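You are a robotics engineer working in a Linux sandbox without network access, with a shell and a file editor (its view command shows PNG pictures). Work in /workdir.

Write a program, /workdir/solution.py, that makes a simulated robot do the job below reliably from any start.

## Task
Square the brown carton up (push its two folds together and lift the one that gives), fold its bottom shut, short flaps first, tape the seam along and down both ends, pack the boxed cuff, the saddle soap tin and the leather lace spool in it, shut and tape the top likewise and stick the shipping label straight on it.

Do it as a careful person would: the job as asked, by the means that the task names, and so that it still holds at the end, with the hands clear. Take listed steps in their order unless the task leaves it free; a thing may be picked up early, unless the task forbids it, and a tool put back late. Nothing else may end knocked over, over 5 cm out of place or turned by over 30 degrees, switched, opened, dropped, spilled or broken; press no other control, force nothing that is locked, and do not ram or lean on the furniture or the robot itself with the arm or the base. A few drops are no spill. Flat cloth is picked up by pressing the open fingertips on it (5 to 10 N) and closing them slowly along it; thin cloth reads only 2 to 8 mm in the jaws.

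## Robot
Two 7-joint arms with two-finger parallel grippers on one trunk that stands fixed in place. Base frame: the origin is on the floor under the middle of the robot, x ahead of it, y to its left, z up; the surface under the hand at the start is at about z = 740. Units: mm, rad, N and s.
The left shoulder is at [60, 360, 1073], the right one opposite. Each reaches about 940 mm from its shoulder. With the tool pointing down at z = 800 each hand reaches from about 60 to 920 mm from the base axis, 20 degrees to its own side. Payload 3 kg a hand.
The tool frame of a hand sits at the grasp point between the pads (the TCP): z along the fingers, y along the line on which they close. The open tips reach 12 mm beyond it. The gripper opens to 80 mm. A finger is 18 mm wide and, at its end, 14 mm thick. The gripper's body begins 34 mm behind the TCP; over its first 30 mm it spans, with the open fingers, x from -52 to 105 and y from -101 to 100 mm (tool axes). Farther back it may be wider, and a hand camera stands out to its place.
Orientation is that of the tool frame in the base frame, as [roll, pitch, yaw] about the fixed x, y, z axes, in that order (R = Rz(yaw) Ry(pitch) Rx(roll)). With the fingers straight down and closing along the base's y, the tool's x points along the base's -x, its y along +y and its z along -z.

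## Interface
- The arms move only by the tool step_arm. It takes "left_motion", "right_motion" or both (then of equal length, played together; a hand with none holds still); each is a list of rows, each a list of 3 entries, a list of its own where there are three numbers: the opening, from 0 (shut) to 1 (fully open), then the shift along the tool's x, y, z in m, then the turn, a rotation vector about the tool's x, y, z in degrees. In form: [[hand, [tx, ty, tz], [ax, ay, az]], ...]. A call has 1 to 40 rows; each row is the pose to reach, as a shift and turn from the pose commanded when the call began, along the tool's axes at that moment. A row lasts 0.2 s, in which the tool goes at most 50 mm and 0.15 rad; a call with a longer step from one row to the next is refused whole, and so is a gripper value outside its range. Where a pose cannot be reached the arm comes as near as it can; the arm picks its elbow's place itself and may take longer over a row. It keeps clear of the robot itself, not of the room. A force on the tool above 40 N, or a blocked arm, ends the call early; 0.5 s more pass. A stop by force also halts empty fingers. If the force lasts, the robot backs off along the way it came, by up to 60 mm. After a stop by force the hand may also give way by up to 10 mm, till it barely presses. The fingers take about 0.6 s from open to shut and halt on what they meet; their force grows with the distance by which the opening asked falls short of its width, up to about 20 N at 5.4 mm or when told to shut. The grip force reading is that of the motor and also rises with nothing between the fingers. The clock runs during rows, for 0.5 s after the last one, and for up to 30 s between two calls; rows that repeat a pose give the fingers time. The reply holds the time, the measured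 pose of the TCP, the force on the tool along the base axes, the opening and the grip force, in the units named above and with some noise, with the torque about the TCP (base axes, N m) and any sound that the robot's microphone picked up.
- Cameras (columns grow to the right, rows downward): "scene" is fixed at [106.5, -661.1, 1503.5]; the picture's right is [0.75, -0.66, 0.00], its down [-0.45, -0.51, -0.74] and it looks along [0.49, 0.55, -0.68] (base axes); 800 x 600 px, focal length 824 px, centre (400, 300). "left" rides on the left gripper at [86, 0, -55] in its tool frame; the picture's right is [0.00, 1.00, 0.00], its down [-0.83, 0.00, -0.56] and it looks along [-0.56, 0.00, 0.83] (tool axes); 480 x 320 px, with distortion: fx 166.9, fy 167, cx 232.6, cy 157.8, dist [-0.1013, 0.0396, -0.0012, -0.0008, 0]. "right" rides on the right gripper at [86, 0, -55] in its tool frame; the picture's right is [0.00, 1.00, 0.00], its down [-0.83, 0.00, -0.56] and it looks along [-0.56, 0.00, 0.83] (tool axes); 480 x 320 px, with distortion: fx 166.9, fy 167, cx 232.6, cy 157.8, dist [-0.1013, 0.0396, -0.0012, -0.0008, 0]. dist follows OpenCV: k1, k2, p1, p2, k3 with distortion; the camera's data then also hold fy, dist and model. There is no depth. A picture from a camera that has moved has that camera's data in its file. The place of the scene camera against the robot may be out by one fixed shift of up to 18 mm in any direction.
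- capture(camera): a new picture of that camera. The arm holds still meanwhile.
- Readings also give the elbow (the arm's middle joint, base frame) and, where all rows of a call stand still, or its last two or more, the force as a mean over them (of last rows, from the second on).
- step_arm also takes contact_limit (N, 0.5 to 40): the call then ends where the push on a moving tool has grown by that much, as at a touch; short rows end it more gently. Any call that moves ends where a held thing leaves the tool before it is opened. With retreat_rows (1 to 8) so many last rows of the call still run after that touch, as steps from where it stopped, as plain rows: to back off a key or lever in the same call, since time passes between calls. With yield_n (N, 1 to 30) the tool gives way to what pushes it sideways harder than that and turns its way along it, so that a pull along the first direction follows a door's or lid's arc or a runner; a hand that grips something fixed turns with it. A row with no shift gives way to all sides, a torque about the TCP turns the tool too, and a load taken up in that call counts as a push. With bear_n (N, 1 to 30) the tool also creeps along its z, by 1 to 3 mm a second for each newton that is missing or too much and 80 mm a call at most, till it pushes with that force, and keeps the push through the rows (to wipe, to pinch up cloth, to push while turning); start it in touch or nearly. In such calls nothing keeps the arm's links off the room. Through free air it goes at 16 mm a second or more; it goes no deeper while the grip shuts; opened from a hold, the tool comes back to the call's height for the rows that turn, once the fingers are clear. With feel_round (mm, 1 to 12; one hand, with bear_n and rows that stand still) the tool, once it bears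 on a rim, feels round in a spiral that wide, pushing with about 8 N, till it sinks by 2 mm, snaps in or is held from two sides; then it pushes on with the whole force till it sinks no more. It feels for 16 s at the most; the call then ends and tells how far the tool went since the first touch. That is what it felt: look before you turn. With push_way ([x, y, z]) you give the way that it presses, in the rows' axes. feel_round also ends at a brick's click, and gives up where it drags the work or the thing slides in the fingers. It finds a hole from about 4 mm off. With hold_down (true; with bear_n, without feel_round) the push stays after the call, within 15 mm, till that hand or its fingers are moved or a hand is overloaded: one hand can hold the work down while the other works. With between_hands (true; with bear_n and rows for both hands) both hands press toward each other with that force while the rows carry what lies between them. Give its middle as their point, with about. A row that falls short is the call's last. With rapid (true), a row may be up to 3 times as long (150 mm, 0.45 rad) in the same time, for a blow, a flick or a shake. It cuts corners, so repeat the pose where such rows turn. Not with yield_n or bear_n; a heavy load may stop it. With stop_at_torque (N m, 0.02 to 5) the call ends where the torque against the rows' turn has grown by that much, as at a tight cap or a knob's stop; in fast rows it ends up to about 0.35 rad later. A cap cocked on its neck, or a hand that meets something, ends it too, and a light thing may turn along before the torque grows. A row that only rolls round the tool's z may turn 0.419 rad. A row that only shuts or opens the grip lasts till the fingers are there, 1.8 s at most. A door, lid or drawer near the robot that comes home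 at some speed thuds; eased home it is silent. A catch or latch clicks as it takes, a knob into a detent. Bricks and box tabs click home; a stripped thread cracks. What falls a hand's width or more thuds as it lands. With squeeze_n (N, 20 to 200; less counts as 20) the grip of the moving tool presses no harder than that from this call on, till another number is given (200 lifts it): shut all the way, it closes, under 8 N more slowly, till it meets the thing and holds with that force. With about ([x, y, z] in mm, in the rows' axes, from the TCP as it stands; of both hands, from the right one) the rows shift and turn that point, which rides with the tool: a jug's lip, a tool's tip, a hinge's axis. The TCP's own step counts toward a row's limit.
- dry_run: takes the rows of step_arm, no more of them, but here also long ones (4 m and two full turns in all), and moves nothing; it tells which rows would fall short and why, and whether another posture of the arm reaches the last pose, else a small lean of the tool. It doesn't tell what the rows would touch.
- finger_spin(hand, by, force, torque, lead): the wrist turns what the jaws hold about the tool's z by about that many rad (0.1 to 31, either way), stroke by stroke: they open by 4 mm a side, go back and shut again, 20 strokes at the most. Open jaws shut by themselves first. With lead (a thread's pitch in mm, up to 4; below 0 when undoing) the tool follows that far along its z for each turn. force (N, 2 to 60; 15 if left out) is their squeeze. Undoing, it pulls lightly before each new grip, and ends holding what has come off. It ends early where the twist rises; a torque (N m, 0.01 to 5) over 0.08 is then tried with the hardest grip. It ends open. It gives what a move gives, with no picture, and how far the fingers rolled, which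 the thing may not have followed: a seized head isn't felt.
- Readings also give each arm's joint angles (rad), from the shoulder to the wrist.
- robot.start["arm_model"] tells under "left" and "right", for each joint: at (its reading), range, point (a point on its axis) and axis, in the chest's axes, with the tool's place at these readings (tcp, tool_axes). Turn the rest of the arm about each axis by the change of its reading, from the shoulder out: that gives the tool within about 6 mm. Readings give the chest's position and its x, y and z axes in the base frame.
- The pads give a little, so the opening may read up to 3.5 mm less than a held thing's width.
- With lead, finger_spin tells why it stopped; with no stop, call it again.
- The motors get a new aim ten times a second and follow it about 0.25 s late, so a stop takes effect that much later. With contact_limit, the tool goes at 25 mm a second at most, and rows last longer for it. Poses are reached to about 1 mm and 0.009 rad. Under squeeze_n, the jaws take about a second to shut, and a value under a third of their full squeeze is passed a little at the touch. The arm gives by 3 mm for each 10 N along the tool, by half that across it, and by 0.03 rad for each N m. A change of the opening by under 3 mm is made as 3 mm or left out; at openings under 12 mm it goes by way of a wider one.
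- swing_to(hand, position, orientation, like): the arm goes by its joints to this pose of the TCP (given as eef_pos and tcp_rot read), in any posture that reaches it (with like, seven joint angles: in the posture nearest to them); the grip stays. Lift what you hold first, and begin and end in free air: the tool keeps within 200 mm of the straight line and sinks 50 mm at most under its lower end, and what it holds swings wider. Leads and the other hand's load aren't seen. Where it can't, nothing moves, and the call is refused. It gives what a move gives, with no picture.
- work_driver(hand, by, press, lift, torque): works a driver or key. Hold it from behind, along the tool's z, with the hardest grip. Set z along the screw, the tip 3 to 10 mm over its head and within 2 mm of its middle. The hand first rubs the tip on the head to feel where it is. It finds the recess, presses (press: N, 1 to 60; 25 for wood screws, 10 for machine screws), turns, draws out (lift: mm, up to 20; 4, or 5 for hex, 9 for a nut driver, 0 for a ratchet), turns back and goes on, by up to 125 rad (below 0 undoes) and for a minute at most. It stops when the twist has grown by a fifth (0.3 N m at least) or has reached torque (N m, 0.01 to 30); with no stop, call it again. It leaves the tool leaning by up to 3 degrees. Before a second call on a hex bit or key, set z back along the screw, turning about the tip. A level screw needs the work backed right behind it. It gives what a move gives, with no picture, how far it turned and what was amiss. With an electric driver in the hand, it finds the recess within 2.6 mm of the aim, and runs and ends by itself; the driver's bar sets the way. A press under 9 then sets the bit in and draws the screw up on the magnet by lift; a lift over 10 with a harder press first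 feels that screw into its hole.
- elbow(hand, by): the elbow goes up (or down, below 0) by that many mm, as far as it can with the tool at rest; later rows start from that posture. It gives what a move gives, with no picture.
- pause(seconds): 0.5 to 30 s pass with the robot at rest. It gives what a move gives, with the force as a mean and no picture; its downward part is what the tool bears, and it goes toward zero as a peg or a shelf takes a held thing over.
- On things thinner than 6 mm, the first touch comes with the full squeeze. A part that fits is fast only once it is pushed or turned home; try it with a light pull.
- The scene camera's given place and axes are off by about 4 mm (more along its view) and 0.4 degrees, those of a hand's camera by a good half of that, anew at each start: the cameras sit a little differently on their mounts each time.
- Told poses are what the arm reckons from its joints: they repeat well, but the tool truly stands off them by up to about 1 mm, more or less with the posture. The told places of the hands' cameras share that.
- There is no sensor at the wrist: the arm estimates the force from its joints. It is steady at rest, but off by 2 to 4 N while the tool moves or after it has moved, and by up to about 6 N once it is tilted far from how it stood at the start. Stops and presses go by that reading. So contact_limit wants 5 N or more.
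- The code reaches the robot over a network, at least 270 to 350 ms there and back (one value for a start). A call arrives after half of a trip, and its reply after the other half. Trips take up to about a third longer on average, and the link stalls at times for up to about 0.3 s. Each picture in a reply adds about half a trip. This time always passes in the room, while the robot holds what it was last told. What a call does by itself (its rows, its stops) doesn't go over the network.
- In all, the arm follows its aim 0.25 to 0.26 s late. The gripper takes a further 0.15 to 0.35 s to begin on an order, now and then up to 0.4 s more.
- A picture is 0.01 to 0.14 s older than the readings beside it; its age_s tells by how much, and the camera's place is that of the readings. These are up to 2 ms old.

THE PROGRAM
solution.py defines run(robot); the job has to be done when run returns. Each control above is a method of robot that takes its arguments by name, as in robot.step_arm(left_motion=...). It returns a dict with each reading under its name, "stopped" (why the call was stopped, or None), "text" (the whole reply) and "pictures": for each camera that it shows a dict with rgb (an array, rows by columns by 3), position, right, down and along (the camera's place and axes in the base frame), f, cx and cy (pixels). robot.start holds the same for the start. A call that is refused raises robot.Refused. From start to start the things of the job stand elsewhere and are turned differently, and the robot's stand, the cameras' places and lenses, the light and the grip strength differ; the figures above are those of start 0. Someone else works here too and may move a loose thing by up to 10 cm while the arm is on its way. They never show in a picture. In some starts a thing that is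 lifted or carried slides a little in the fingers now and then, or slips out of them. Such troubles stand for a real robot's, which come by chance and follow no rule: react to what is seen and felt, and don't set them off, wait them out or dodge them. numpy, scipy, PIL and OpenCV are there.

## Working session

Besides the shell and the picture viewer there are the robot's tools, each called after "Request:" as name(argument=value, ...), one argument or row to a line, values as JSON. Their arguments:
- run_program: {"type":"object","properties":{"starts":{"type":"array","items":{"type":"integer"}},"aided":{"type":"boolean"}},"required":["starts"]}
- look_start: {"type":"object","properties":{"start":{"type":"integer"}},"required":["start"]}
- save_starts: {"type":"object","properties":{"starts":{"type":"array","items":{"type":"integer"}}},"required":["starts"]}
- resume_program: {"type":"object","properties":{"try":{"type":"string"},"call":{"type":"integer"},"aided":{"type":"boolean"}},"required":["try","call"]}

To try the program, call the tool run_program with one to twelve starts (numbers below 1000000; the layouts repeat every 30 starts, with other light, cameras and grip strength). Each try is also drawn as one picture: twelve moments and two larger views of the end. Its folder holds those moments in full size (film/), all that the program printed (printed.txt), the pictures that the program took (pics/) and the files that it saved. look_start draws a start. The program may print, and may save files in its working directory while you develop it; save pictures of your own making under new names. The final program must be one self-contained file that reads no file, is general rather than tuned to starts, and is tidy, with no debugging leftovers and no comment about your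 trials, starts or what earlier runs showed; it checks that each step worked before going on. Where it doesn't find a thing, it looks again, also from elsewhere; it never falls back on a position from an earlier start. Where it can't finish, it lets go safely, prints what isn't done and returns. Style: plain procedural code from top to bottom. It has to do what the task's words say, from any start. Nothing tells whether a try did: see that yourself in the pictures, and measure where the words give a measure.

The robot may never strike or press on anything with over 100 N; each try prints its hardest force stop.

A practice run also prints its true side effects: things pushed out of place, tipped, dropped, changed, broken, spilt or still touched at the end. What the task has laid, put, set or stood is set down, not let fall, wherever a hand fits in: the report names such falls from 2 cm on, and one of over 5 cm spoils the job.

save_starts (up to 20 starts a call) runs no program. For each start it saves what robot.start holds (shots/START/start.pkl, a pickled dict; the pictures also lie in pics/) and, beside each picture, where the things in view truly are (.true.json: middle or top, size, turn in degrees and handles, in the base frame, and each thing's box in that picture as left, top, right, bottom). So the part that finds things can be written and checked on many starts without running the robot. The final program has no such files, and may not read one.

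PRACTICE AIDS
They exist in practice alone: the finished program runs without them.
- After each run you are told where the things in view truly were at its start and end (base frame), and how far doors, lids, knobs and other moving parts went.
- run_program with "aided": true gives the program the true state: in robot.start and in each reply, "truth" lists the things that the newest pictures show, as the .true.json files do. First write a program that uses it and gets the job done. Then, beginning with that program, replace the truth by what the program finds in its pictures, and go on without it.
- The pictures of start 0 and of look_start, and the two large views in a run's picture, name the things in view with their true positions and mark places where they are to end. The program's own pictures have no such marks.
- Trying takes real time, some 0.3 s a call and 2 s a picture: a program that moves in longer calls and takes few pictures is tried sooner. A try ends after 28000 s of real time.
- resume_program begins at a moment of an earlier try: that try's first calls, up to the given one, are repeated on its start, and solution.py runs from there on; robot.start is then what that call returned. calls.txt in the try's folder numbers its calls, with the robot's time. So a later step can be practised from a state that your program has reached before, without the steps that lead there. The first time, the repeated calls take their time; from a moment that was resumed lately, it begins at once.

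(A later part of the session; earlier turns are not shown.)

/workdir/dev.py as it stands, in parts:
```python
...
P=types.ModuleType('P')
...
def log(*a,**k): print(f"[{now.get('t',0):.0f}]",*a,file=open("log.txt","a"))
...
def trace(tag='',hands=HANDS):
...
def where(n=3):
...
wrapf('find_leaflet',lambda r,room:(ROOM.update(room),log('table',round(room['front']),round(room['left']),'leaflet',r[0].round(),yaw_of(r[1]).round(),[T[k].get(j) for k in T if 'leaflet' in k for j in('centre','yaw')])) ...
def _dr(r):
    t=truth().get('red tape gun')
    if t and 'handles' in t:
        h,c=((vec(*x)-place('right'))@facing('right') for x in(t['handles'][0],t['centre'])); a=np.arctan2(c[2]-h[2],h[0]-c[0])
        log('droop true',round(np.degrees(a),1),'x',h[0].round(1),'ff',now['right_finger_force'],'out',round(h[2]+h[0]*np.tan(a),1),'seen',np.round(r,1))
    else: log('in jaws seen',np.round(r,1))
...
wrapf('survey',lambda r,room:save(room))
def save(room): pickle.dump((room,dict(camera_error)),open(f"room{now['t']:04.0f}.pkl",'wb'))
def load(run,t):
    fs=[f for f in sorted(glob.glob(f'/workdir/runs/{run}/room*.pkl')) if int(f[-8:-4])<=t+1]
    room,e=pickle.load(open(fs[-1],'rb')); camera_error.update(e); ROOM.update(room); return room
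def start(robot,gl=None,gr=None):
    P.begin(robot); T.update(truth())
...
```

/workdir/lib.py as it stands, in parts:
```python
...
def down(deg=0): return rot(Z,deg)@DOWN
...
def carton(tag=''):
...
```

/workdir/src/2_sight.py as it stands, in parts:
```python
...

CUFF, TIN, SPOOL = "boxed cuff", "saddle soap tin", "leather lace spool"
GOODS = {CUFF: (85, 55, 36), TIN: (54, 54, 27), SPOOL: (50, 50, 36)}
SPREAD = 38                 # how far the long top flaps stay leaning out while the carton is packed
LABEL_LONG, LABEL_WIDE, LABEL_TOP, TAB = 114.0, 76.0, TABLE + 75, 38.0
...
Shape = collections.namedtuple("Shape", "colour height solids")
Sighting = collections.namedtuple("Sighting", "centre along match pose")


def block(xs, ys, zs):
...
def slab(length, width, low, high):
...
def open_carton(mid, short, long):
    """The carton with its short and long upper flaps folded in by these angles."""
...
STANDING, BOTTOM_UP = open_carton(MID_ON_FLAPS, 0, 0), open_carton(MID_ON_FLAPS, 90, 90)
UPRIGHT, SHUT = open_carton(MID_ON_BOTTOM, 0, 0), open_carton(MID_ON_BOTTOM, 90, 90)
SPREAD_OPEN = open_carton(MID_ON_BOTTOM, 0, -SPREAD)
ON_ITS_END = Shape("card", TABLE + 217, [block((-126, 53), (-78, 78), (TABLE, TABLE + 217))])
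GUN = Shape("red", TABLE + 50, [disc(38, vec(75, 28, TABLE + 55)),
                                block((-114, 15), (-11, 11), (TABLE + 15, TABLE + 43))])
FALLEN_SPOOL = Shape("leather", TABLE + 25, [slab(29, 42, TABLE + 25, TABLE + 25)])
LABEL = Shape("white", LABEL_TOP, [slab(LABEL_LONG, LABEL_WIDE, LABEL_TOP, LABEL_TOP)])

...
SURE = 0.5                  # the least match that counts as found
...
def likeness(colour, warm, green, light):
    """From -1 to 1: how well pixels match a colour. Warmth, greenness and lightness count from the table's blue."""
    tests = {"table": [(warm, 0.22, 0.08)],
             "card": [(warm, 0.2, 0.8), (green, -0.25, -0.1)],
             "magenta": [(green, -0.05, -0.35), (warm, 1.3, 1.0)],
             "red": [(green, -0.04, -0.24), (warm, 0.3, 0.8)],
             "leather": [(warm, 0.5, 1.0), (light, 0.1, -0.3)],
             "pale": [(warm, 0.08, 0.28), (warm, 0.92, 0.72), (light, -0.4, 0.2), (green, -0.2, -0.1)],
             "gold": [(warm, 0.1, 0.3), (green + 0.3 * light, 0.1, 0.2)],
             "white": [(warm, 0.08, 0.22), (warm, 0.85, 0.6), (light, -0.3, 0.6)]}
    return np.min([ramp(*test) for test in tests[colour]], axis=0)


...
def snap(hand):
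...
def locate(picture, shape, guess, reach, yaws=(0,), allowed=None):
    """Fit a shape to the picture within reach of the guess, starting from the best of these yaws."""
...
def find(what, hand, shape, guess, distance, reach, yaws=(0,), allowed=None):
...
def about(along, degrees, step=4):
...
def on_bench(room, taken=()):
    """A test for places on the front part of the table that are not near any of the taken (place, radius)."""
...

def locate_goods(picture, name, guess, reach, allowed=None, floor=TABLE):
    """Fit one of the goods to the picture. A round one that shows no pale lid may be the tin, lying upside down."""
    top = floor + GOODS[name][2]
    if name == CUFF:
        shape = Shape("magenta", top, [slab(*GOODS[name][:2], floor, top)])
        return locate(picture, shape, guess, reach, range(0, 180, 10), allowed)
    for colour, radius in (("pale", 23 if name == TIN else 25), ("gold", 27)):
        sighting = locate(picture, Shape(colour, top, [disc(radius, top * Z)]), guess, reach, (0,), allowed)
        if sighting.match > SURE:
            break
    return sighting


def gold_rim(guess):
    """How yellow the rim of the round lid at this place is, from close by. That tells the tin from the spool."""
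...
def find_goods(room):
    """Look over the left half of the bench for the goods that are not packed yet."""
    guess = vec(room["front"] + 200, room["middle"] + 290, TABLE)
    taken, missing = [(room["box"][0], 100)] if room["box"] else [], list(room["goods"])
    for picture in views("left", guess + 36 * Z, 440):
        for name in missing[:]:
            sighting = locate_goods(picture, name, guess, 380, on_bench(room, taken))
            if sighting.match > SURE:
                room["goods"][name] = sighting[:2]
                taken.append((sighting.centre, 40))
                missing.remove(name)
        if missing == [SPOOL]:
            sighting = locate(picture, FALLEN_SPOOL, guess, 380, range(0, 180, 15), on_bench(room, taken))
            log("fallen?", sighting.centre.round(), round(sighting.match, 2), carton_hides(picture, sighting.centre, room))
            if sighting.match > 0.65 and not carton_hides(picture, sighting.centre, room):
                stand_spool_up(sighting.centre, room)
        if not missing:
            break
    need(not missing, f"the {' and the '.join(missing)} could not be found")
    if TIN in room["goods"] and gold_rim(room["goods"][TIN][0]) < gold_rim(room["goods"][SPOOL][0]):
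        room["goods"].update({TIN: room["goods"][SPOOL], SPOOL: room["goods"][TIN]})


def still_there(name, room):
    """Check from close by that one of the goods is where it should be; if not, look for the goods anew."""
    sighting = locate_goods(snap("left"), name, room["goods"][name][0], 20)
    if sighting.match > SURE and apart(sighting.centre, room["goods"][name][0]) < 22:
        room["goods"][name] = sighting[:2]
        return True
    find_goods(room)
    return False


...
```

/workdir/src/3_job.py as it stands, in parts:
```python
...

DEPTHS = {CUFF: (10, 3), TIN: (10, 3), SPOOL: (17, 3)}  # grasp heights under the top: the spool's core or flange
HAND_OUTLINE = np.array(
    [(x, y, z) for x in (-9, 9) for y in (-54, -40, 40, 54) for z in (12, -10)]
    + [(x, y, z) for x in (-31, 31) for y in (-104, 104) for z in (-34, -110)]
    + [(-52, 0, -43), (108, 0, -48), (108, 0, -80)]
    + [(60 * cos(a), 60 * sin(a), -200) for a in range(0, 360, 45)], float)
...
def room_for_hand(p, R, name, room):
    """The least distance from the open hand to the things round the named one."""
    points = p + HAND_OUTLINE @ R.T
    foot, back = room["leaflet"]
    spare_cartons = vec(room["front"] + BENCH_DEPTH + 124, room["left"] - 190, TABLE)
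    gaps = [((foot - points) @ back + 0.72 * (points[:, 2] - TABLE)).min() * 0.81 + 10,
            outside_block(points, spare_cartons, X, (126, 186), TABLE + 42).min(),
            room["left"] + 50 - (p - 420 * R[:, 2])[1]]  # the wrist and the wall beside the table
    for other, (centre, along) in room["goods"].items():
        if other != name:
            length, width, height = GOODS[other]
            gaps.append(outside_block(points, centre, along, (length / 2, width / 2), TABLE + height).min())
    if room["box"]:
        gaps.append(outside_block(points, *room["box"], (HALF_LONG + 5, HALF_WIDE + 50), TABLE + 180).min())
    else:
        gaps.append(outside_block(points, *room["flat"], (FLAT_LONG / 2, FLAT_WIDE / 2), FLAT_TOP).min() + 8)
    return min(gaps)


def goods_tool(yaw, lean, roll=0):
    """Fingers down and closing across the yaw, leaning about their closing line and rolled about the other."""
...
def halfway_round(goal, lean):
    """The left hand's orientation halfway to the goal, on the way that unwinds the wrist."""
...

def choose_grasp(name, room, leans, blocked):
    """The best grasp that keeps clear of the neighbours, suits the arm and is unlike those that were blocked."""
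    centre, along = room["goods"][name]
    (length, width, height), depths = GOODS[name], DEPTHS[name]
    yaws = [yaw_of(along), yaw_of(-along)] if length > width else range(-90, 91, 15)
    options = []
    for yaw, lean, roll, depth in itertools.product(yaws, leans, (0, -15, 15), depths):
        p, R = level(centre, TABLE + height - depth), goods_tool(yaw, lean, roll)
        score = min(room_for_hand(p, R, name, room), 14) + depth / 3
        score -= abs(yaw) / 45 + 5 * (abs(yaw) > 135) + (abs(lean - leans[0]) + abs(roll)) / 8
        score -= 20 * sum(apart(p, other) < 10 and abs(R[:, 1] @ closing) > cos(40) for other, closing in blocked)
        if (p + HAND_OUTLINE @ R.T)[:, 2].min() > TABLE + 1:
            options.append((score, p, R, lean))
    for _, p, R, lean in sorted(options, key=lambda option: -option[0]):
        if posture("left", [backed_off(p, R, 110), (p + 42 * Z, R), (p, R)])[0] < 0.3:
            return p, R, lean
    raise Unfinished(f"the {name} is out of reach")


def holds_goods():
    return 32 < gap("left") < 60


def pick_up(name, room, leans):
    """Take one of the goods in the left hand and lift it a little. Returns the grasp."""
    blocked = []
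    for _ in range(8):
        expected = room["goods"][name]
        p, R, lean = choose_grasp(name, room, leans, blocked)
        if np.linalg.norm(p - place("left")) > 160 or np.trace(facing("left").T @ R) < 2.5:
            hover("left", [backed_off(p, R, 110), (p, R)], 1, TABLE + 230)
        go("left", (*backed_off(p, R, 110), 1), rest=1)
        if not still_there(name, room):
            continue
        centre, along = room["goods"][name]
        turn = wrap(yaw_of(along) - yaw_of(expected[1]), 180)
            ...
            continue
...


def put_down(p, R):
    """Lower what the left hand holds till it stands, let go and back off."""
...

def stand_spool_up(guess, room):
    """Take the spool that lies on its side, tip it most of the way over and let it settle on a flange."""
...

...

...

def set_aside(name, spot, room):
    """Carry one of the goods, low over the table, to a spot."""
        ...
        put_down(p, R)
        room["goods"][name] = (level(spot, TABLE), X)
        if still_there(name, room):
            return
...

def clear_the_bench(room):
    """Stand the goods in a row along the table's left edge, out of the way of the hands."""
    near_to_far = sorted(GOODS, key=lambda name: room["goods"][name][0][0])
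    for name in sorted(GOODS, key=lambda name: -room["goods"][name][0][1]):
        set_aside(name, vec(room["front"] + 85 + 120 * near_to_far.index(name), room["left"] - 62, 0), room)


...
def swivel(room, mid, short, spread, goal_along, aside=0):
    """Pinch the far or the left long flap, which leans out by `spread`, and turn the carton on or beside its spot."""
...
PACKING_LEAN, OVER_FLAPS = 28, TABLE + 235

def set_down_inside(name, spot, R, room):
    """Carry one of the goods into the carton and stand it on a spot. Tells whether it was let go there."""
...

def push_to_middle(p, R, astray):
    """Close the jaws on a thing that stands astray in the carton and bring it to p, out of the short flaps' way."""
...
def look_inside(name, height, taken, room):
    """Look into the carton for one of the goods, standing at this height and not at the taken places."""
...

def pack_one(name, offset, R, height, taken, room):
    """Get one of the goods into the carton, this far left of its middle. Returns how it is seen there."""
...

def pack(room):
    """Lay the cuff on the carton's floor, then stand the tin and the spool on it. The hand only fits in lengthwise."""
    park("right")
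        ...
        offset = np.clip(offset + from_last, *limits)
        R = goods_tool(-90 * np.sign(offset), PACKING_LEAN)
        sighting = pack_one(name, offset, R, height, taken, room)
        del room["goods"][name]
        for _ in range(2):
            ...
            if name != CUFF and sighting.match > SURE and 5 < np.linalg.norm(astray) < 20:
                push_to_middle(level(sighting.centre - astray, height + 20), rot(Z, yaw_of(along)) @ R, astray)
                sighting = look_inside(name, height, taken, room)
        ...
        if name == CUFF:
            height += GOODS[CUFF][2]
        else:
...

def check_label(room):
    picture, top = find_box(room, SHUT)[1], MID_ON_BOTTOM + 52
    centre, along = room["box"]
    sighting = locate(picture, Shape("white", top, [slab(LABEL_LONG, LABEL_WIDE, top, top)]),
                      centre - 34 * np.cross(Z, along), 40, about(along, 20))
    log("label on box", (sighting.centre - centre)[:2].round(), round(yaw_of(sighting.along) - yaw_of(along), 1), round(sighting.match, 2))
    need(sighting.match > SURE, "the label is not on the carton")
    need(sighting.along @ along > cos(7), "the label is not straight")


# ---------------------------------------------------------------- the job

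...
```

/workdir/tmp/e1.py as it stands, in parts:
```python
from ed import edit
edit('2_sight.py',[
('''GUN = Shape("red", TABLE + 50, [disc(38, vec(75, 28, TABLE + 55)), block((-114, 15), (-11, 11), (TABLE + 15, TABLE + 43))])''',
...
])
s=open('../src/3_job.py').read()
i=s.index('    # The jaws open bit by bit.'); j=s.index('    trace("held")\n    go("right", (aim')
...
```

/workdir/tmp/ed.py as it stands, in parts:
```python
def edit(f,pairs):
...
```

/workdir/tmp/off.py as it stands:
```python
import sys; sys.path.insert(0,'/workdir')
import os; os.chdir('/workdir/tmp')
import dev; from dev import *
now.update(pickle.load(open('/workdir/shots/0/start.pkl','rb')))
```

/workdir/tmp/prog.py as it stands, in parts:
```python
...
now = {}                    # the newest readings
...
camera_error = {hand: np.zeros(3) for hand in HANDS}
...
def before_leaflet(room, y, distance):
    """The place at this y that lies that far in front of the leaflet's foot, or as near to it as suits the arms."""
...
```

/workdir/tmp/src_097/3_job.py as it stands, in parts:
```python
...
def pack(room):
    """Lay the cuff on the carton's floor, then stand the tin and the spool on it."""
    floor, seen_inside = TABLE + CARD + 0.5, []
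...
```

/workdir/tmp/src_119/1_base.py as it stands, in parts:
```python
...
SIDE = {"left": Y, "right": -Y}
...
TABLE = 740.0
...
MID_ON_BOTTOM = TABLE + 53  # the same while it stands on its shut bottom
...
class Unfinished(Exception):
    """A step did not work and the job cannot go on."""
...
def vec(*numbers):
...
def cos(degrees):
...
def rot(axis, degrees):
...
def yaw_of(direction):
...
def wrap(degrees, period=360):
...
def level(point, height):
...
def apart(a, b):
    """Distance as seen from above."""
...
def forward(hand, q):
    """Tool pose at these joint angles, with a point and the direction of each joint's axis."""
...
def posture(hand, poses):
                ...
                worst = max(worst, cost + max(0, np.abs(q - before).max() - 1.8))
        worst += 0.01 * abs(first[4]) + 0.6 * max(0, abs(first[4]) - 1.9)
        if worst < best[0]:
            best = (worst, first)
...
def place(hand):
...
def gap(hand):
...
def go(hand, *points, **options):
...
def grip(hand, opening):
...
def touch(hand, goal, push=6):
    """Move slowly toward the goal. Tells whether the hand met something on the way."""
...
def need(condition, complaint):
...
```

```bash
cd /workdir; cp -r src tmp/src_124; cd tmp; cat ed.py; cat > e125.py <<'EOF'
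from ed import edit
edit('1_base.py',[
('''        worst += 0.01 * abs(first[4]) + 0.6 * max(0, abs(first[4]) - 1.9)
''','''        elbow_out = SIDE[hand] @ forward(hand, first)[2][3]
        worst += 0.01 * abs(first[4]) + 0.6 * max(0, abs(first[4]) - 1.9) + max(0, elbow_out - 470) / 100
'''),
])
edit('2_sight.py',[
('''CUFF, TIN, SPOOL = "boxed cuff", "saddle soap tin", "leather lace spool"
GOODS = {CUFF: (85, 55, 36), TIN: (54, 54, 27), SPOOL: (50, 50, 36)}
''','''GOODS = CUFF, TIN, SPOOL = "boxed cuff", "saddle soap tin", "leather lace spool"
TOPPLED_SPOOL = "spool on its side"
SIZES = {CUFF: (85, 55, 36), TIN: (54, 54, 27), SPOOL: (50, 50, 36), TOPPLED_SPOOL: (50, 36, 50)}
'''),
('''Sighting = collections.namedtuple("Sighting", "centre along match pose")
''','''Sighting = collections.namedtuple("Sighting", "centre along match pose")
Item = collections.namedtuple("Item", "centre along kind")
'''),
('''UPRIGHT, SHUT = open_carton(MID_ON_BOTTOM, 0, 0), open_carton(MID_ON_BOTTOM, 90, 90)
SPREAD_OPEN = open_carton(MID_ON_BOTTOM, 0, -SPREAD)
''','''UPRIGHT, SPREAD_OPEN = open_carton(MID_ON_BOTTOM, 0, 0), open_carton(MID_ON_BOTTOM, 0, -SPREAD)
'''),
('''FALLEN_SPOOL = Shape("leather", TABLE + 25, [slab(29, 42, TABLE + 25, TABLE + 25)])
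''','''LACE = Shape("leather", TABLE + 25, [slab(42, 29, TABLE + 25, TABLE + 25)])
'''),
('''             "white": [(warm, 0.08, 0.22), (warm, 0.85, 0.6), (light, -0.3, 0.6)]}
''','''             "white": [(warm, 0.08, 0.22), (warm, 0.85, 0.6), (light, -0.3, 0.6)],
             "paper": [(warm, 0.85, 0.6), (light, 0.2, 0.5)]}
'''),
('''def locate_goods(picture, name, guess, reach, allowed=None, floor=TABLE):
    """Fit one of the goods to the picture. A round one that shows no pale lid may be the tin, lying upside down."""
    top = floor + GOODS[name][2]
    if name == CUFF:
        shape = Shape("magenta", top, [slab(*GOODS[name][:2], floor, top)])
        return locate(picture, shape, guess, reach, range(0, 180, 10), allowed)
    for colour, radius in (("pale", 23 if name == TIN else 25), ("gold", 27)):
''','''def locate_goods(picture, kind, guess, reach, allowed=None, floor=TABLE):
    """Fit one of the goods to the picture. A round one that shows no pale lid may be the tin, lying upside down."""
    length, width, height = SIZES[kind]
    top = floor + height
    if length > width:
        shape = Shape("magenta", top, [slab(length, width, floor, top)]) if kind == CUFF else LACE
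        return locate(picture, shape, guess, reach, range(0, 180, 10), allowed)
    for colour, radius in (("pale", 23 if kind == TIN else 25), ("gold", 27)):
'''),
('''    taken, missing = [(room["box"][0], 100)] if room["box"] else [], list(room["goods"])
''','''    goods = room["goods"]
    taken, missing = [(room["box"][0], 100)] if room["box"] else [], list(goods)
'''),
('''                room["goods"][name] = sighting[:2]
                taken.append((sighting.centre, 40))
''','''                goods[name] = Item(*sighting[:2], name)
                taken.append((sighting.centre, 40))
'''),
('''            sighting = locate(picture, FALLEN_SPOOL, guess, 380, range(0, 180, 15), on_bench(room, taken))
''','''            sighting = locate_goods(picture, TOPPLED_SPOOL, guess, 380, on_bench(room, taken))
'''),
('''                stand_spool_up(sighting.centre, room)
''','''                goods[SPOOL] = Item(*sighting[:2], TOPPLED_SPOOL)
                return
'''),
('''    if TIN in room["goods"] and gold_rim(room["goods"][TIN][0]) < gold_rim(room["goods"][SPOOL][0]):
        room["goods"].update({TIN: room["goods"][SPOOL], SPOOL: room["goods"][TIN]})
''','''    if TIN in goods and gold_rim(goods[TIN].centre) < gold_rim(goods[SPOOL].centre):
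        goods[TIN], goods[SPOOL] = Item(*goods[SPOOL][:2], TIN), Item(*goods[TIN][:2], SPOOL)
'''),
('''    sighting = locate_goods(snap("left"), name, room["goods"][name][0], 20)
    if sighting.match > SURE and apart(sighting.centre, room["goods"][name][0]) < 22:
        room["goods"][name] = sighting[:2]
''','''    centre, _, kind = room["goods"][name]
    sighting = locate_goods(snap("left"), kind, centre, 20)
    if sighting.match > SURE and apart(sighting.centre, centre) < 22:
        room["goods"][name] = Item(*sighting[:2], kind)
'''),
])
s=open('../src/3_job.py').read()
a=s.index('def stand_spool_up'); b=s.index('def set_aside')
c=s.index('def set_down_inside'); d=s.index('def push_to_middle')
e=s.index('def pack_one'); f=s.index('def pack(room)')
g=s.index('def check_label'); h=s.index('# ---------------------------------------------------------------- the job')
edit('3_job.py',[
('''DEPTHS = {CUFF: (10, 3), TIN: (10, 3), SPOOL: (17, 3)}  # grasp heights under the top: the spool's core or flange
''','''DEPTHS = {CUFF: (10, 3), TIN: (10, 3), SPOOL: (17, 3), TOPPLED_SPOOL: (22, 14)}  # of the grasp under the top
'''),
('''    for other, (centre, along) in room["goods"].items():
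        if other != name:
            length, width, height = GOODS[other]
''','''    for other, (centre, along, kind) in room["goods"].items():
        if other != name:
            length, width, height = SIZES[kind]
'''),
('''def choose_grasp(name, room, leans, blocked):''','''def choose_grasp(name, room, leans, least_room, blocked):'''),
('''    centre, along = room["goods"][name]
    (length, width, height), depths = GOODS[name], DEPTHS[name]
    yaws = [yaw_of(along), yaw_of(-along)] if length > width else range(-90, 91, 15)
    options = []
    for yaw, lean, roll, depth in itertools.product(yaws, leans, (0, -15, 15), depths):
        p, R = level(centre, TABLE + height - depth), goods_tool(yaw, lean, roll)
        score = min(room_for_hand(p, R, name, room), 14) + depth / 3
        score -= abs(yaw) / 45 + 5 * (abs(yaw) > 135) + (abs(lean - leans[0]) + abs(roll)) / 8
''','''    centre, along, kind = room["goods"][name]
    length, width, height = SIZES[kind]
    yaws = [yaw_of(along), yaw_of(-along)] if length > width else range(-90, 91, 15)
    options = []
    for yaw, lean, roll, depth in itertools.product(yaws, leans, (0, -15, 15), DEPTHS[kind]):
        p, R = level(centre, TABLE + height - depth), goods_tool(yaw, lean, roll)
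        free = room_for_hand(p, R, name, room)
        score = min(free, 14) + depth / 3 - abs(yaw) / 45 - (abs(lean - leans[0]) + abs(roll)) / 8
'''),
('''        if (p + HAND_OUTLINE @ R.T)[:, 2].min() > TABLE + 1:
''','''        if abs(yaw) < 115 and free > least_room and (p + HAND_OUTLINE @ R.T)[:, 2].min() > TABLE + 1:
'''),
('return 32 < gap("left") < 60','return 30 < gap("left") < 60'),
('def pick_up(name, room, leans):','def pick_up(name, room, leans, least_room=-np.inf):'),
('choose_grasp(name, room, leans, blocked)\n        if','choose_grasp(name, room, leans, least_room, blocked)\n        if'),
('''        centre, along = room["goods"][name]
        turn = wrap(yaw_of(along) - yaw_of(expected[1]), 180)
''','''        centre, along, _ = room["goods"][name]
        turn = wrap(yaw_of(along) - yaw_of(expected.along), 180)
'''),
(s[a:b],''),
('''        room["goods"][name] = (level(spot, TABLE), X)
''','''        room["goods"][name] = Item(spot, X, room["goods"][name].kind)
'''),
('''def clear_the_bench(room):
    """Stand the goods in a row along the table's left edge, out of the way of the hands."""
    near_to_far = sorted(GOODS, key=lambda name: room["goods"][name][0][0])
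    for name in sorted(GOODS, key=lambda name: -room["goods"][name][0][1]):
        set_aside(name, vec(room["front"] + 85 + 120 * near_to_far.index(name), room["left"] - 62, 0), room)
''','''def row_places(room):
    return [vec(room["front"] + x, room["left"] - 62, TABLE) for x in (85, 197, 309)]


def clear_the_bench(room):
    """Stand the goods in a row along the table's left edge, out of the way of the hands."""
    spots = dict(zip(sorted(GOODS, key=lambda name: room["goods"][name].centre[0]), row_places(room)))
    for name in sorted(GOODS, key=lambda name: -room["goods"][name].centre[1]):
        set_aside(name, spots[name], room)
'''),
(s[c:d],'''def take_for_packing(name, room):
    """Pick one of the goods up at the lean that fits into the carton. If it lies awkwardly, set it aside first."""
    def near_carton():
        return apart(room["goods"][name].centre, room["box"][0]) < 270

    def space_at(spot):
        return min([150] + [apart(spot, item.centre) for other, item in room["goods"].items() if other != name])

    if not near_carton():
        with contextlib.suppress(Unfinished):
            return pick_up(name, room, (PACKING_LEAN,), least_room=1)
    log("awkward", name, room["goods"][name].centre.round(), near_carton())
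    if near_carton():
        swivel(room, MID_ON_BOTTOM, 0, SPREAD, X, 140)
    set_aside(name, max(row_places(room), key=space_at), room)
    swivel(room, MID_ON_BOTTOM, 0, SPREAD, X)
    return pick_up(name, room, (PACKING_LEAN,))


def packing_tool(offset, room):
    """The hand only fits into the carton lengthwise, and leaning toward its middle."""
    return goods_tool(yaw_of(room["box"][1]) - 90 * np.sign(offset), PACKING_LEAN)


def set_down_inside(name, offset, height, room):
    """Carry one of the goods into the carton, this far left of its middle. Tells whether it was let go there."""
    from_p, from_R, lean = take_for_packing(name, room)
    centre, along = room["box"]
    p, R = level(centre + offset * np.cross(Z, along), height + from_p[2] - TABLE), packing_tool(offset, room)
    beside = vec(p[0], centre[1] + 260, 0) if from_p[1] > centre[1] + 260 else from_p

    def pass_over(goal, R):
        halfway = level((place("left") + goal) / 2, OVER_FLAPS), halfway_round(R, lean)
        return go("left", halfway, (level(goal, OVER_FLAPS), R), step=25, turn=0.1)

    let_go_inside = False
    if go("left", level(beside, from_p[2] + 42), level(beside, OVER_FLAPS), step=25):
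        if holds_goods() and pass_over(p, R) and holds_goods():
            go("left", p + 6 * Z, step=8, contact_limit=10)
            trace("in")
            if place("left")[2] < p[2] + 24:
                touch("left", p - 18 * Z)
                trace(f"down {place('left')[2] - p[2]:.1f}")
                let_go_inside = holds_goods()
                grip("left", 0.95)
    go("left", level(place("left"), OVER_FLAPS), step=20)
    if holds_goods() and pass_over(beside, from_R):
        go("left", level(beside, from_p[2] + 42), from_p + 42 * Z, step=25)
    if holds_goods():
        put_down(from_p, from_R)
    return let_go_inside


'''),
(s[e:f],'''def pack_one(name, offset, height, taken, room):
    """Get one of the goods into the carton, and after it wherever it slips to. Returns how it is seen there."""
    for _ in range(6):
        let_go_inside = set_down_inside(name, offset, height, room)
        over_carton = apart(place("left"), room["box"][0]) < 200
        sighting = look_inside(name, height, taken, room)
        if sighting.match > SURE or let_go_inside:
            return sighting
        swivel(room, MID_ON_BOTTOM, 0, SPREAD, X)
        try:
            find_goods(room)
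        except Unfinished:
            need(over_carton, f"the {name} has slipped and is lost")
            return sighting  # it slipped over the carton and is not on the table, so it lies inside
    raise Unfinished(f"the {name} could not be packed")


'''),
('''    """Lay the cuff on the carton's floor, then stand the tin and the spool on it. The hand only fits in lengthwise."""''',
 '''    """Lay the cuff on the carton's floor, then stand the tin and the spool on it."""'''),
('''        R = goods_tool(-90 * np.sign(offset), PACKING_LEAN)
        sighting = pack_one(name, offset, R, height, taken, room)
''','''        sighting = pack_one(name, offset, height, taken, room)
'''),
('rot(Z, yaw_of(along)) @ R, astray)','packing_tool(offset, room), astray)'),
('height += GOODS[CUFF][2]','height += SIZES[CUFF][2]'),
(s[g:h],'''def check_label(room):
    (centre, along), top = room["box"], MID_ON_BOTTOM + 52
    stuck = Shape("paper", top, [slab(LABEL_LONG, LABEL_WIDE, top, top)])
    sighting = find("label on the carton", "left", stuck, centre - 34 * np.cross(Z, along), 310, 40, about(along, 20))
    log("label on box", (sighting.centre - centre)[:2].round(), round(yaw_of(sighting.along) - yaw_of(along), 1), round(sighting.match, 2))
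    need(sighting.along @ along > cos(7), "the label is not straight")


'''),
])
EOF
python e125.py; cd ..; python build.py; python tmp/unused.py; head -c 900 runs/124_start401/calls.txt; grep -c swing_to runs/124_start401/calls.txt; grep swing_to runs/124_start401/calls.txt | head -2
```

```text
def edit(f,pairs):
    f='/workdir/src/'+f
    s=open(f).read()
    for a,b in pairs:
        assert s.count(a)==1,(a,s.count(a))
        s=s.replace(a,b)
    open(f,'w').write(s)
1688 lines; longest 120
long tape_seam 69
[]
1 1.6 s step_arm
2 3.4 s swing_to
3 4.7 s step_arm
4 5.0 s capture
5 6.7 s step_arm
6 9.0 s swing_to
7 11.3 s swing_to
8 12.6 s step_arm
9 12.9 s capture
10 14.4 s step_arm
11 16.9 s swing_to
12 18.2 s step_arm
13 18.5 s capture
14 20.8 s swing_to
15 22.8 s step_arm
16 23.1 s capture
17 25.6 s step_arm
18 27.0 s swing_to
19 29.0 s step_arm
20 29.4 s capture
21 31.7 s step_arm
22 34.4 s swing_to
23 36.4 s step_arm
24 36.7 s capture
25 39.4 s swing_to
26 40.6 s step_arm
27 41.0 s capture
28 43.2 s swing_to
29 44.4 s step_arm
30 44.7 s capture
31 48.0 s swing_to
32 49.8 s step_arm
33 50.1 s capture
34 52.6 s step_arm
35 55.1 s swing_to
36 56.9 s step_arm
37 57.2 s capture
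38 60.5 s swing_to
39 62.2 s step_arm
40 64.7 s swing_to
41 66.6 s step_arm
42 66.9 s capture
43 69.6 s swing_to
44 71.3 s step_arm
45 71.6 s capture
46 73.1 s step_arm
47 76.2 s step_arm
48 79.0 s step_arm
49 80.6 s step_126
2 3.4 s swing_to
6 9.0 s swing_to
```

```bash
cd /workdir; python - <<'EOF'
s=open('dev.py').read()
s=s.replace("room,e=pickle.load(open(fs[-1],'rb')); camera_error.update(e); ROOM.update(room); return room",
"room,e=pickle.load(open(fs[-1],'rb')); camera_error.update(e); ROOM.update(room)\n    room['goods']={n:Item(g[0],g[1],g[2] if len(g)>2 else n) for n,g in room['goods'].items()}; return room")
s=s.replace("def save(room): pickle.dump((room,dict(camera_error))","def save(room): pickle.dump(({**room,'goods':{n:tuple(g) for n,g in room['goods'].items()}},dict(camera_error))")
s=s.replace("def _dr(r):","""_swing=P.swing
def _sw(h,*a,**k):
    _swing(h,*a,**k); e=SIDE[h][1]*now[h+'_elbow'][1]
    if e>450: log('elbow out',h,round(e),where(2))
P.swing=_sw
def _dr(r):""")
open('dev.py','w').write(s)
EOF
cd tmp; cat > tg.py <<'EOF'
from off import *
import re
seen={}
for r in sorted(glob.glob('/workdir/runs/1[012][0-9]_start*'),reverse=True):
    n=int(r.split('start')[-1])%30
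    fs=sorted(glob.glob(r+'/room*.pkl'))
    if n in seen or not fs or int(fs[0][-8:-4])>120: continue
    seen[n]=r
for n in sorted(seen):
    r=seen[n]; room=load(r.split('/')[-1],int(sorted(glob.glob(r+'/room*.pkl'))[0][-8:-4]))
    spot=before_leaflet(room, max(room["middle"] + 70, 70, room["label"][0][1] + 420), 200)
    out=[]
    spots = dict(zip(sorted(GOODS, key=lambda name: room["goods"][name].centre[0]), row_places(room)))
    for name in sorted(GOODS, key=lambda name: -room["goods"][name].centre[1]):
        p,R,lean=choose_grasp(name,room,(20,34,0,-20),-np.inf,[])
        a=room_for_hand(p,R,name,room); yaw=wrap(yaw_of(R[:,1])-90)
        b=room_for_hand(level(spots[name],p[2]),goods_tool(0,lean),name,room)
        room['goods'][name]=Item(spots[name],X,name)
        out.append(f"{name[0]} y{yaw:.0f} l{lean} r{a:.0f}/{b:.0f}")
    room['box']=(spot,X); o2=[]
    for name in GOODS:
        d=apart(room['goods'][name].centre,spot)
        try:
            p,R,lean=choose_grasp(name,room,(28,),1,[]); o2.append(f"{name[0]} d{d:.0f} y{wrap(yaw_of(R[:,1])-90):.0f} r{room_for_hand(p,R,name,room):.0f}")
        except Unfinished: o2.append(name[0]+' NONE')
        del room['goods'][name]
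    print(n,' ; '.join(out),' | ',' ; '.join(o2))
print(len(seen))
EOF
python tg.py
```

```text
0 s y0 l20 r18/25 ; l y0 l20 r49/26 ; b y8 l20 r46/27  |  b d436 y0 r21 ; s d446 y0 r23 ; l d426 y0 r112
1 l y0 l20 r51/112 ; b y-35 l20 r55/27 ; s y60 l20 r25/25  |  b d506 y0 r21 ; s d496 y0 r23 ; l d488 y0 r112
2 s y-45 l20 r17/25 ; l y0 l20 r52/26 ; b y-55 l20 r67/27  |  b d510 y0 r21 ; s d485 y0 r23 ; l d485 y0 r112
3 b y-24 l20 r20/112 ; s y0 l20 r36/58 ; l y0 l20 r35/25  |  b d509 y0 r23 ; s d489 y0 r21 ; l d494 y0 r23
4 s y15 l20 r21/112 ; b y38 l20 r42/30 ; l y0 l20 r35/25  |  b d502 y0 r23 ; s d480 y0 r21 ; l d483 y0 r23
5 s y0 l20 r24/25 ; b y50 l20 r30/112 ; l y0 l20 r37/26  |  b d496 y0 r21 ; s d506 y0 r23 ; l d489 y0 r112
6 s y15 l20 r24/50 ; l y0 l20 r44/26 ; b y-53 l0 r18/46  |  b d390 y0 r23 ; s d390 y0 r75 ; l d421 y0 r112
7 l y15 l20 r14/112 ; b y-47 l20 r64/27 ; s y0 l20 r18/25  |  b d507 y0 r21 ; s d496 y0 r23 ; l d489 y0 r112
8 b y-1 l20 r56/112 ; l y0 l20 r37/58 ; s y-15 l20 r18/25  |  b d454 y0 r21 ; s d440 y0 r23 ; l d433 y0 r112
9 b y-3 l20 r18/112 ; l y0 l20 r24/58 ; s y0 l0 r2/16  |  b d484 y0 r21 ; s NONE ; l d480 y0 r75
10 l y0 l20 r66/25 ; s y0 l20 r51/24 ; b y-89 l20 r60/30  |  b d409 y0 r23 ; s d385 y0 r21 ; l d393 y0 r23
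11 l y0 l20 r23/112 ; s y-15 l20 r32/24 ; b y9 l20 r20/26  |  b d484 y0 r23 ; s d507 y0 r21 ; l d483 y0 r112
12 l y0 l20 r45/112 ; s y-30 l20 r16/63 ; b y108 l20 r13/26  |  b d493 y0 r23 ; s d490 y0 r75 ; l d513 y0 r112
13 l y0 l20 r69/25 ; b y20 l20 r20/112 ; s y0 l20 r32/24  |  b d451 y0 r23 ; s d429 y0 r21 ; l d436 y0 r23
14 b y78 l0 r18/112 ; s y0 l20 r35/7 ; l y0 l20 r26/25  |  b d466 y0 r21 ; s d491 y0 r112 ; l d467 y0 r23
15 b y-50 l20 r36/70 ; s y0 l20 r44/7 ; l y0 l0 r20/31  |  b d409 y0 r21 ; s d430 y0 r112 ; l d418 y0 r23
16 l y0 l20 r15/105 ; s y0 l20 r58/24 ; b y58 l0 r18/38  |  b d487 y0 r23 ; s d513 y0 r21 ; l d487 y0 r112
17 l y0 l20 r15/35 ; b y-35 l20 r60/27 ; s y15 l20 r17/25  |  b d509 y0 r21 ; s d494 y0 r23 ; l d489 y0 r112
18 s y-15 l20 r31/112 ; l y45 l20 r15/25 ; b y62 l20 r16/36  |  b d451 y0 r23 ; s d431 y0 r21 ; l d439 y0 r23
19 l y0 l20 r41/25 ; b y2 l20 r16/27 ; s y0 l20 r37/7  |  b d430 y0 r21 ; s d448 y0 r112 ; l d441 y0 r23
20 b y31 l20 r28/112 ; s y0 l20 r25/58 ; l y0 l20 r14/25  |  b d445 y0 r23 ; s d424 y0 r21 ; l d433 y0 r23
21 s y0 l20 r32/112 ; l y0 l20 r31/25 ; b y-90 l20 r44/30  |  b d496 y0 r23 ; s d489 y0 r21 ; l d507 y0 r23
22 s y-30 l20 r22/112 ; b y-74 l20 r45/74 ; l y-30 l20 r13/25  |  b d481 y0 r21 ; s d506 y0 r112 ; l d481 y0 r23
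23 s y0 l20 r52/112 ; b y36 l20 r29/30 ; l y0 l20 r48/25  |  b d431 y0 r23 ; s d408 y0 r21 ; l d415 y0 r23
24 s y-30 l34 r25/14 ; b y-39 l20 r61/74 ; l y-30 l20 r15/25  |  b d487 y0 r21 ; s d513 y0 r112 ; l d487 y0 r23
25 b y39 l20 r32/112 ; l y0 l20 r28/58 ; s y30 l20 r14/25  |  b d466 y0 r21 ; s d437 y0 r23 ; l d438 y0 r112
26 b y63 l20 r14/49 ; l y0 l20 r34/8 ; s y60 l20 r17/25  |  b d478 y0 r23 ; s d496 y0 r23 ; l d487 y0 r112
27 b y87 l20 r88/112 ; l y0 l20 r20/8 ; s y0 l0 r16/29  |  b d438 y0 r23 ; s d437 y0 r23 ; l d466 y0 r112
28 b y27 l20 r95/112 ; l y0 l20 r37/8 ; s y30 l20 r15/26  |  b d433 y0 r23 ; s d440 y0 r23 ; l d454 y0 r112
29 l y0 l20 r39/25 ; b y-70 l20 r60/112 ; s y-45 l20 r18/24  |  b d507 y0 r23 ; s d486 y0 r21 ; l d490 y0 r23
30
```

```bash
cd /workdir/tmp; cat > tg2.py <<'EOF'
from off import *
for r in sorted(glob.glob('/workdir/runs/1[012][0-9]_start*'),reverse=True):
    n=int(r.split('start')[-1])%30
    fs=sorted(glob.glob(r+'/room*.pkl'))
    if n not in(9,12,14) or not fs or int(fs[0][-8:-4])>120: continue
    room=load(r.split('/')[-1],int(fs[0][-8:-4]))
    print(r[-13:],room['front'],room['left'],room['leaflet'],{k[0]:(v.centre[:2].round().tolist(),round(yaw_of(v.along))) for k,v in room['goods'].items()})
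    if n==9:
        spots = dict(zip(sorted(GOODS, key=lambda name: room["goods"][name].centre[0]), row_places(room)))
        for name in GOODS: room['goods'][name]=Item(spots[name],X,name)
        room['box']=(vec(450,70,740),X); del room['goods'][CUFF]
        print([round(room_for_hand(level(spots[TIN],TABLE+17),goods_tool(y,28),TIN,room)) for y in range(-90,91,15)])
EOF
python tg2.py
```

```text
/124_start404 220.0 614.0 (array([659.37313433,  -6.        , 740.        ]), array([ 0.99458649, -0.10391202,  0.        ])) {'b': ([521.0, 318.0], 78), 's': ([347.0, 277.0], 0), 'l': ([551.0, 164.0], 0)}
/124_start402 216.0 714.0 (array([659.28,  94.  , 740.  ]), array([0.99991112, 0.01333215, 0.        ])) {'b': ([598.0, 250.0], 108), 's': ([467.0, 353.0], 0), 'l': ([320.0, 432.0], 0)}
/116_start254 220.0 618.0 (array([658.92307692,  -2.        , 740.        ]), array([ 0.99425114, -0.1070732 ,  0.        ])) {'b': ([522.0, 322.0], 78), 's': ([347.0, 281.0], 0), 'l': ([551.0, 168.0], 0)}
/116_start252 216.0 712.0 (array([658.80952381,  92.        , 740.        ]), array([0.99971667, 0.02380278, 0.        ])) {'b': ([597.0, 254.0], 109), 's': ([466.0, 357.0], 0), 'l': ([320.0, 435.0], 0)}
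/116_start249 272.0 610.0 (array([616., -10., 740.]), array([0.99905616, 0.04343722, 0.        ])) {'b': ([355.0, 418.0], -3), 's': ([609.0, 285.0], 0), 'l': ([388.0, 307.0], 0)}
[-45, -52, -53, -48, -37, -21, -17, -16, -32, -45, -59, -78, -85]
/109_start222 218.0 710.0 (array([659.73584906,  90.        , 740.        ]), array([0.99982205, 0.01886457, 0.        ])) {'b': ([599.0, 253.0], 108), 's': ([467.0, 356.0], 0), 'l': ([322.0, 434.0], 0)}
/103_start224 222.0 610.0 (array([661.22077922, -10.        , 740.        ]), array([ 0.99464611, -0.10333986,  0.        ])) {'b': ([524.0, 314.0], 78), 's': ([349.0, 272.0], 0), 'l': ([555.0, 159.0], 0)}
/103_start222 218.0 710.0 (array([659.66666667,  90.        , 740.        ]), array([0.99982858, 0.01851534, 0.        ])) {'b': ([599.0, 254.0], 108), 's': ([467.0, 356.0], 0), 'l': ([322.0, 434.0], 0)}
/101_start222 218.0 710.0 (array([659.66666667,  90.        , 740.        ]), array([0.99978306, 0.02082881, 0.        ])) {'b': ([599.0, 254.0], 109), 's': ([467.0, 356.0], 0), 'l': ([321.0, 434.0], 0)}
/101_start219 262.0 620.0 (array([606.90909091,   0.        , 740.        ]), array([0.99896854, 0.04540766, 0.        ])) {'b': ([345.0, 427.0], -3), 's': ([600.0, 293.0], 0), 'l': ([379.0, 315.0], 0)}
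[-45, -52, -53, -48, -37, -21, -17, -16, -32, -45, -59, -78, -85]
```

```bash
cd /workdir; ls shots | tr '\n' ' '; python - <<'EOF'
import json,glob
for s in range(30):
    fs=glob.glob(f'/workdir/shots/{s}/pics/*scene.true.json')
    if not fs: continue
    d=json.load(open(fs[0])); d=d if isinstance(d,list) else d.get('things',d)
    print(s,[(t['name'][:22],[round(x) for x in t.get('centre',[])],[round(x) for x in t.get('size',[])],t.get('yaw')) for t in d if 'leaflet' in t['name'] or 'spare' in t['name'] or 'stack' in t['name']])
EOF
```

```text
0 1 10 100 101 102 103 104 105 106 107 108 109 11 110 111 112 113 114 115 116 117 118 119 12 120 121 122 123 124 125 126 127 128 129 13 130 131 132 133 134 135 136 137 138 139 14 15 16 17 18 19 2 20 21 22 23 24 25 26 27 28 29 3 4 5 6 7 8 9 0 []
1 [('carton leaflet', [835, 0, 873], [420, 193, 265], -87.0)]
2 [('carton leaflet', [769, -15, 873], [420, 193, 265], -90.0)]
3 [('carton leaflet', [794, 74, 873], [420, 193, 265], -90.0)]
4 [('carton leaflet', [739, -21, 873], [420, 193, 265], -103.0)]
5 []
6 [('carton leaflet', [769, -115, 873], [420, 193, 265], -90.0)]
7 [('carton leaflet', [819, 35, 873], [420, 193, 265], -90.0)]
8 [('carton leaflet', [827, -89, 873], [420, 193, 265], -89.0)]
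9 [('carton leaflet', [712, 1, 873], [420, 193, 265], -88.0)]
10 [('carton leaflet', [814, -89, 873], [420, 193, 265], -89.0)]
11 [('carton leaflet', [769, -15, 873], [420, 193, 265], -90.0)]
12 [('carton leaflet', [760, 79, 873], [420, 193, 265], -89.0)]
13 [('carton leaflet', [792, -54, 873], [420, 193, 265], -101.0)]
14 [('carton leaflet', [757, -13, 873], [420, 193, 265], -96.0)]
15 []
16 [('carton leaflet', [769, -15, 873], [420, 193, 265], -90.0)]
17 [('carton leaflet', [740, 31, 873], [420, 193, 265], -95.0)]
18 [('carton leaflet', [816, -84, 873], [420, 193, 265], -93.0)]
19 [('carton leaflet', [715, -77, 873], [420, 193, 265], -90.0)]
20 [('carton leaflet', [791, 25, 873], [420, 193, 265], -93.0)]
21 []
22 [('carton leaflet', [769, -15, 873], [420, 193, 265], -90.0)]
23 [('carton leaflet', [809, 51, 873], [420, 193, 265], -93.0)]
24 [('carton leaflet', [769, -15, 873], [420, 193, 265], -90.0)]
25 [('carton leaflet', [769, -65, 873], [420, 193, 265], -90.0)]
26 []
27 [('carton leaflet', [769, -65, 873], [420, 193, 265], -90.0)]
28 [('carton leaflet', [819, -65, 873], [420, 193, 265], -90.0)]
29 [('carton leaflet', [759, -17, 873], [420, 193, 265], -84.0)]
```

View /workdir/shots/9/pics/000_scene.png

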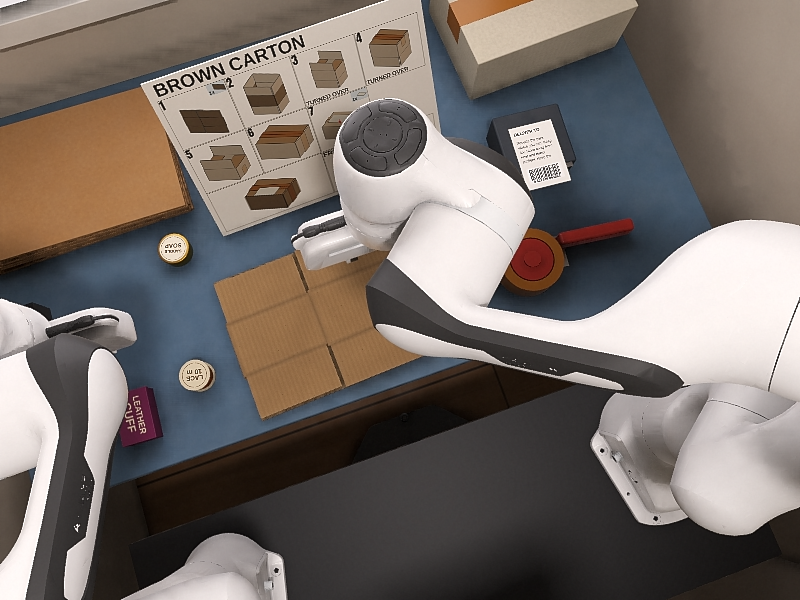

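```bash
cd /workdir/tmp; cat > e126.py <<'EOF'
from ed import edit
edit('3_job.py',[
('''    gaps = [((foot - points) @ back + 0.72 * (points[:, 2] - TABLE)).min() * 0.81 + 10,
''','''    before_it = 0.81 * (foot - points) @ back + 0.58 * (points[:, 2] - TABLE) + 10
    gaps = [np.maximum(before_it, np.abs(points[:, 1] - foot[1]) - 250).min(),
'''),
])
EOF
python e126.py; python tg.py | grep -E "^(9|12|14|19|24|16) "; cd ..; grep -n -E "fallen|elbow|wall" runs/124_start400/log.txt | head -12; sed -n 470,486p runs/124_start400/calls.txt; ls runs/124_start400/room*; tail -25 runs/124_start406/log.txt | cut -c1-170
```

```text
9 b y-3 l20 r18/112 ; l y0 l20 r24/58 ; s y-15 l0 r15/36  |  b d484 y0 r21 ; s d501 y0 r23 ; l d480 y0 r112
12 l y0 l20 r45/112 ; s y-30 l20 r16/63 ; b y108 l20 r13/26  |  b d493 y0 r23 ; s d490 y0 r75 ; l d513 y0 r112
14 b y78 l0 r18/112 ; s y0 l20 r35/7 ; l y0 l20 r26/25  |  b d466 y0 r21 ; s d491 y0 r112 ; l d467 y0 r23
16 l y0 l20 r15/105 ; s y0 l20 r58/24 ; b y58 l0 r18/38  |  b d487 y0 r23 ; s d513 y0 r21 ; l d487 y0 r112
19 l y0 l20 r41/25 ; b y2 l20 r16/27 ; s y0 l20 r37/7  |  b d430 y0 r21 ; s d448 y0 r112 ; l d441 y0 r23
24 s y-30 l34 r25/14 ; b y-39 l20 r61/74 ; l y-30 l20 r15/25  |  b d487 y0 r21 ; s d513 y0 r112 ; l d487 y0 r23
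51:[602] cramped right ['roll:1378', 'tape_seam:1417'] [ 0.5 -0.2  0.5  2.9  2.5  1.2 -0.6] wall 506
96:[968] fallen? [532. 418. 740.] 0.92 False
97:[1003] fallen? [463. 478. 740.] 0.86 False
103:[1073] fallen? [458. 345. 740.] 0.92 False
105:[1085] cramped left ['stand_spool_up:887', 'find_goods:636'] [ 0.9 -0.7 -0.8  2.3 -0.6  1.5 -1.2] wall 103
107:[1090] cramped left ['grip:238', 'let_go:1680'] [ 1.  -0.7 -0.9  2.3 -0.6  1.4 -1.5] wall 90
470 1043.6 s capture
471 1045.2 s step_arm
472 1048.3 s step_arm
473 1051.1 s step_arm
474 1052.8 s step_arm
475 1055.2 s step_arm
476 1057.0 s pause
477 1059.4 s step_arm
478 1061.1 s step_arm
479 1063.8 s swing_to
480 1066.5 s step_arm
481 1067.8 s step_arm
482 1068.2 s capture
483 1071.3 s swing_to
484 1073.4 s step_arm
485 1073.7 s capture
486 1076.7 s swing_to
runs/124_start400/room0078.pkl
runs/124_start400/room0305.pkl
runs/124_start400/room0314.pkl
runs/124_start400/room0367.pkl
runs/124_start400/room0424.pkl
runs/124_start400/room0453.pkl
runs/124_start400/room0491.pkl
runs/124_start400/room0658.pkl
runs/124_start400/room0689.pkl
runs/124_start400/room0742.pkl
runs/124_start400/room0751.pkl
runs/124_start400/room0800.pkl
runs/124_start400/room0843.pkl
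runs/124_start400/room0888.pkl
runs/124_start400/room0932.pkl
runs/124_start400/room0963.pkl
runs/124_start400/room1068.pkl
 0.5]
[641] sounds missing set() bare 0
[647] see gun [ 421. -260.] 90.1 err [1.7 1.4] 0.1 
[653] roll force 5.9
[663] see gun [ 356. -413.] 85.4 err [2.5 1. ] -0.6 
[671] top [0.88 0.89]
[671] box 0 [0.88 0.82]
[671] see box [469.  73.] 0.4 err [0.7 0.3] bbf=90 btf=2 bw=93 fbf=90 ftf=1 lbf=93 lw=87 rbf=93
[725] top [0.89 0.92]
[725] box 1 [0.78 0.9 ]
[725] see box [501.  65.] -0.9 err [ 0.4 -4.3] bbf=90 btf=1 bw=93 fbf=90 ftf=0 lbf=92 ltf=0 lw=87
[734] top [0.93 0.64]
[734] box 0 [0.91 0.58]
[734] see box [501.  65.] -0.7 err [ 0.1 -4.4] bbf=90 btf=1 bw=93 fbf=90 ftf=0 lbf=92 ltf=0 lw=87
[786] top [0.92 0.89]
[786] box 1 [0.82 0.89]
[786] see box [469.  70.] -1.1 err [-0.1 -0.2] -0.1 btf=1 bw=92 ftf=0 lbf=91 ltf=0 lw=88 rtf=0 rw=88
[830] top [0.9  0.61]
[830] box 0 [0.9 0.6]
[830] see box [469.  69.] -1.1 err [0.8 0.3] -0.0 bbf=90 btf=-38 bw=92 ftf=-38 ltf=0 lw=88 rtf=0 rw=88
[836] see boxed cuff [542. 555.] -0.9 err [-0.5 -0.1] 0.1 
[852] !! ['set_down_inside:1474', 'pack_one:1525'] None [' 31 (row 31: joint 5, 6 at its end (1 is at the shoulder); short by 18.0 mm and 0.105 rad)']
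[858] !! ['rise:258', 'set_down_inside:1478'] None [' row 3 (row 3: joint 5, 6 at its end (1 is at the shoulder); short by 24.0 mm and 0.0 rad)']
[860] !! ['set_down_inside:1478', 'pack_one:1525'] None ['row 3 (row 3: joint 5, 6 at its end (1 is at the shoulder); short by 11.0 mm and 0.07 rad)']
[892] !! ['rise:258', 'let_go:1681'] None [' row 8 (row 8: joint 5, 6 at its end (1 is at the shoulder); short by 20.0 mm and 0.0 rad)']
```

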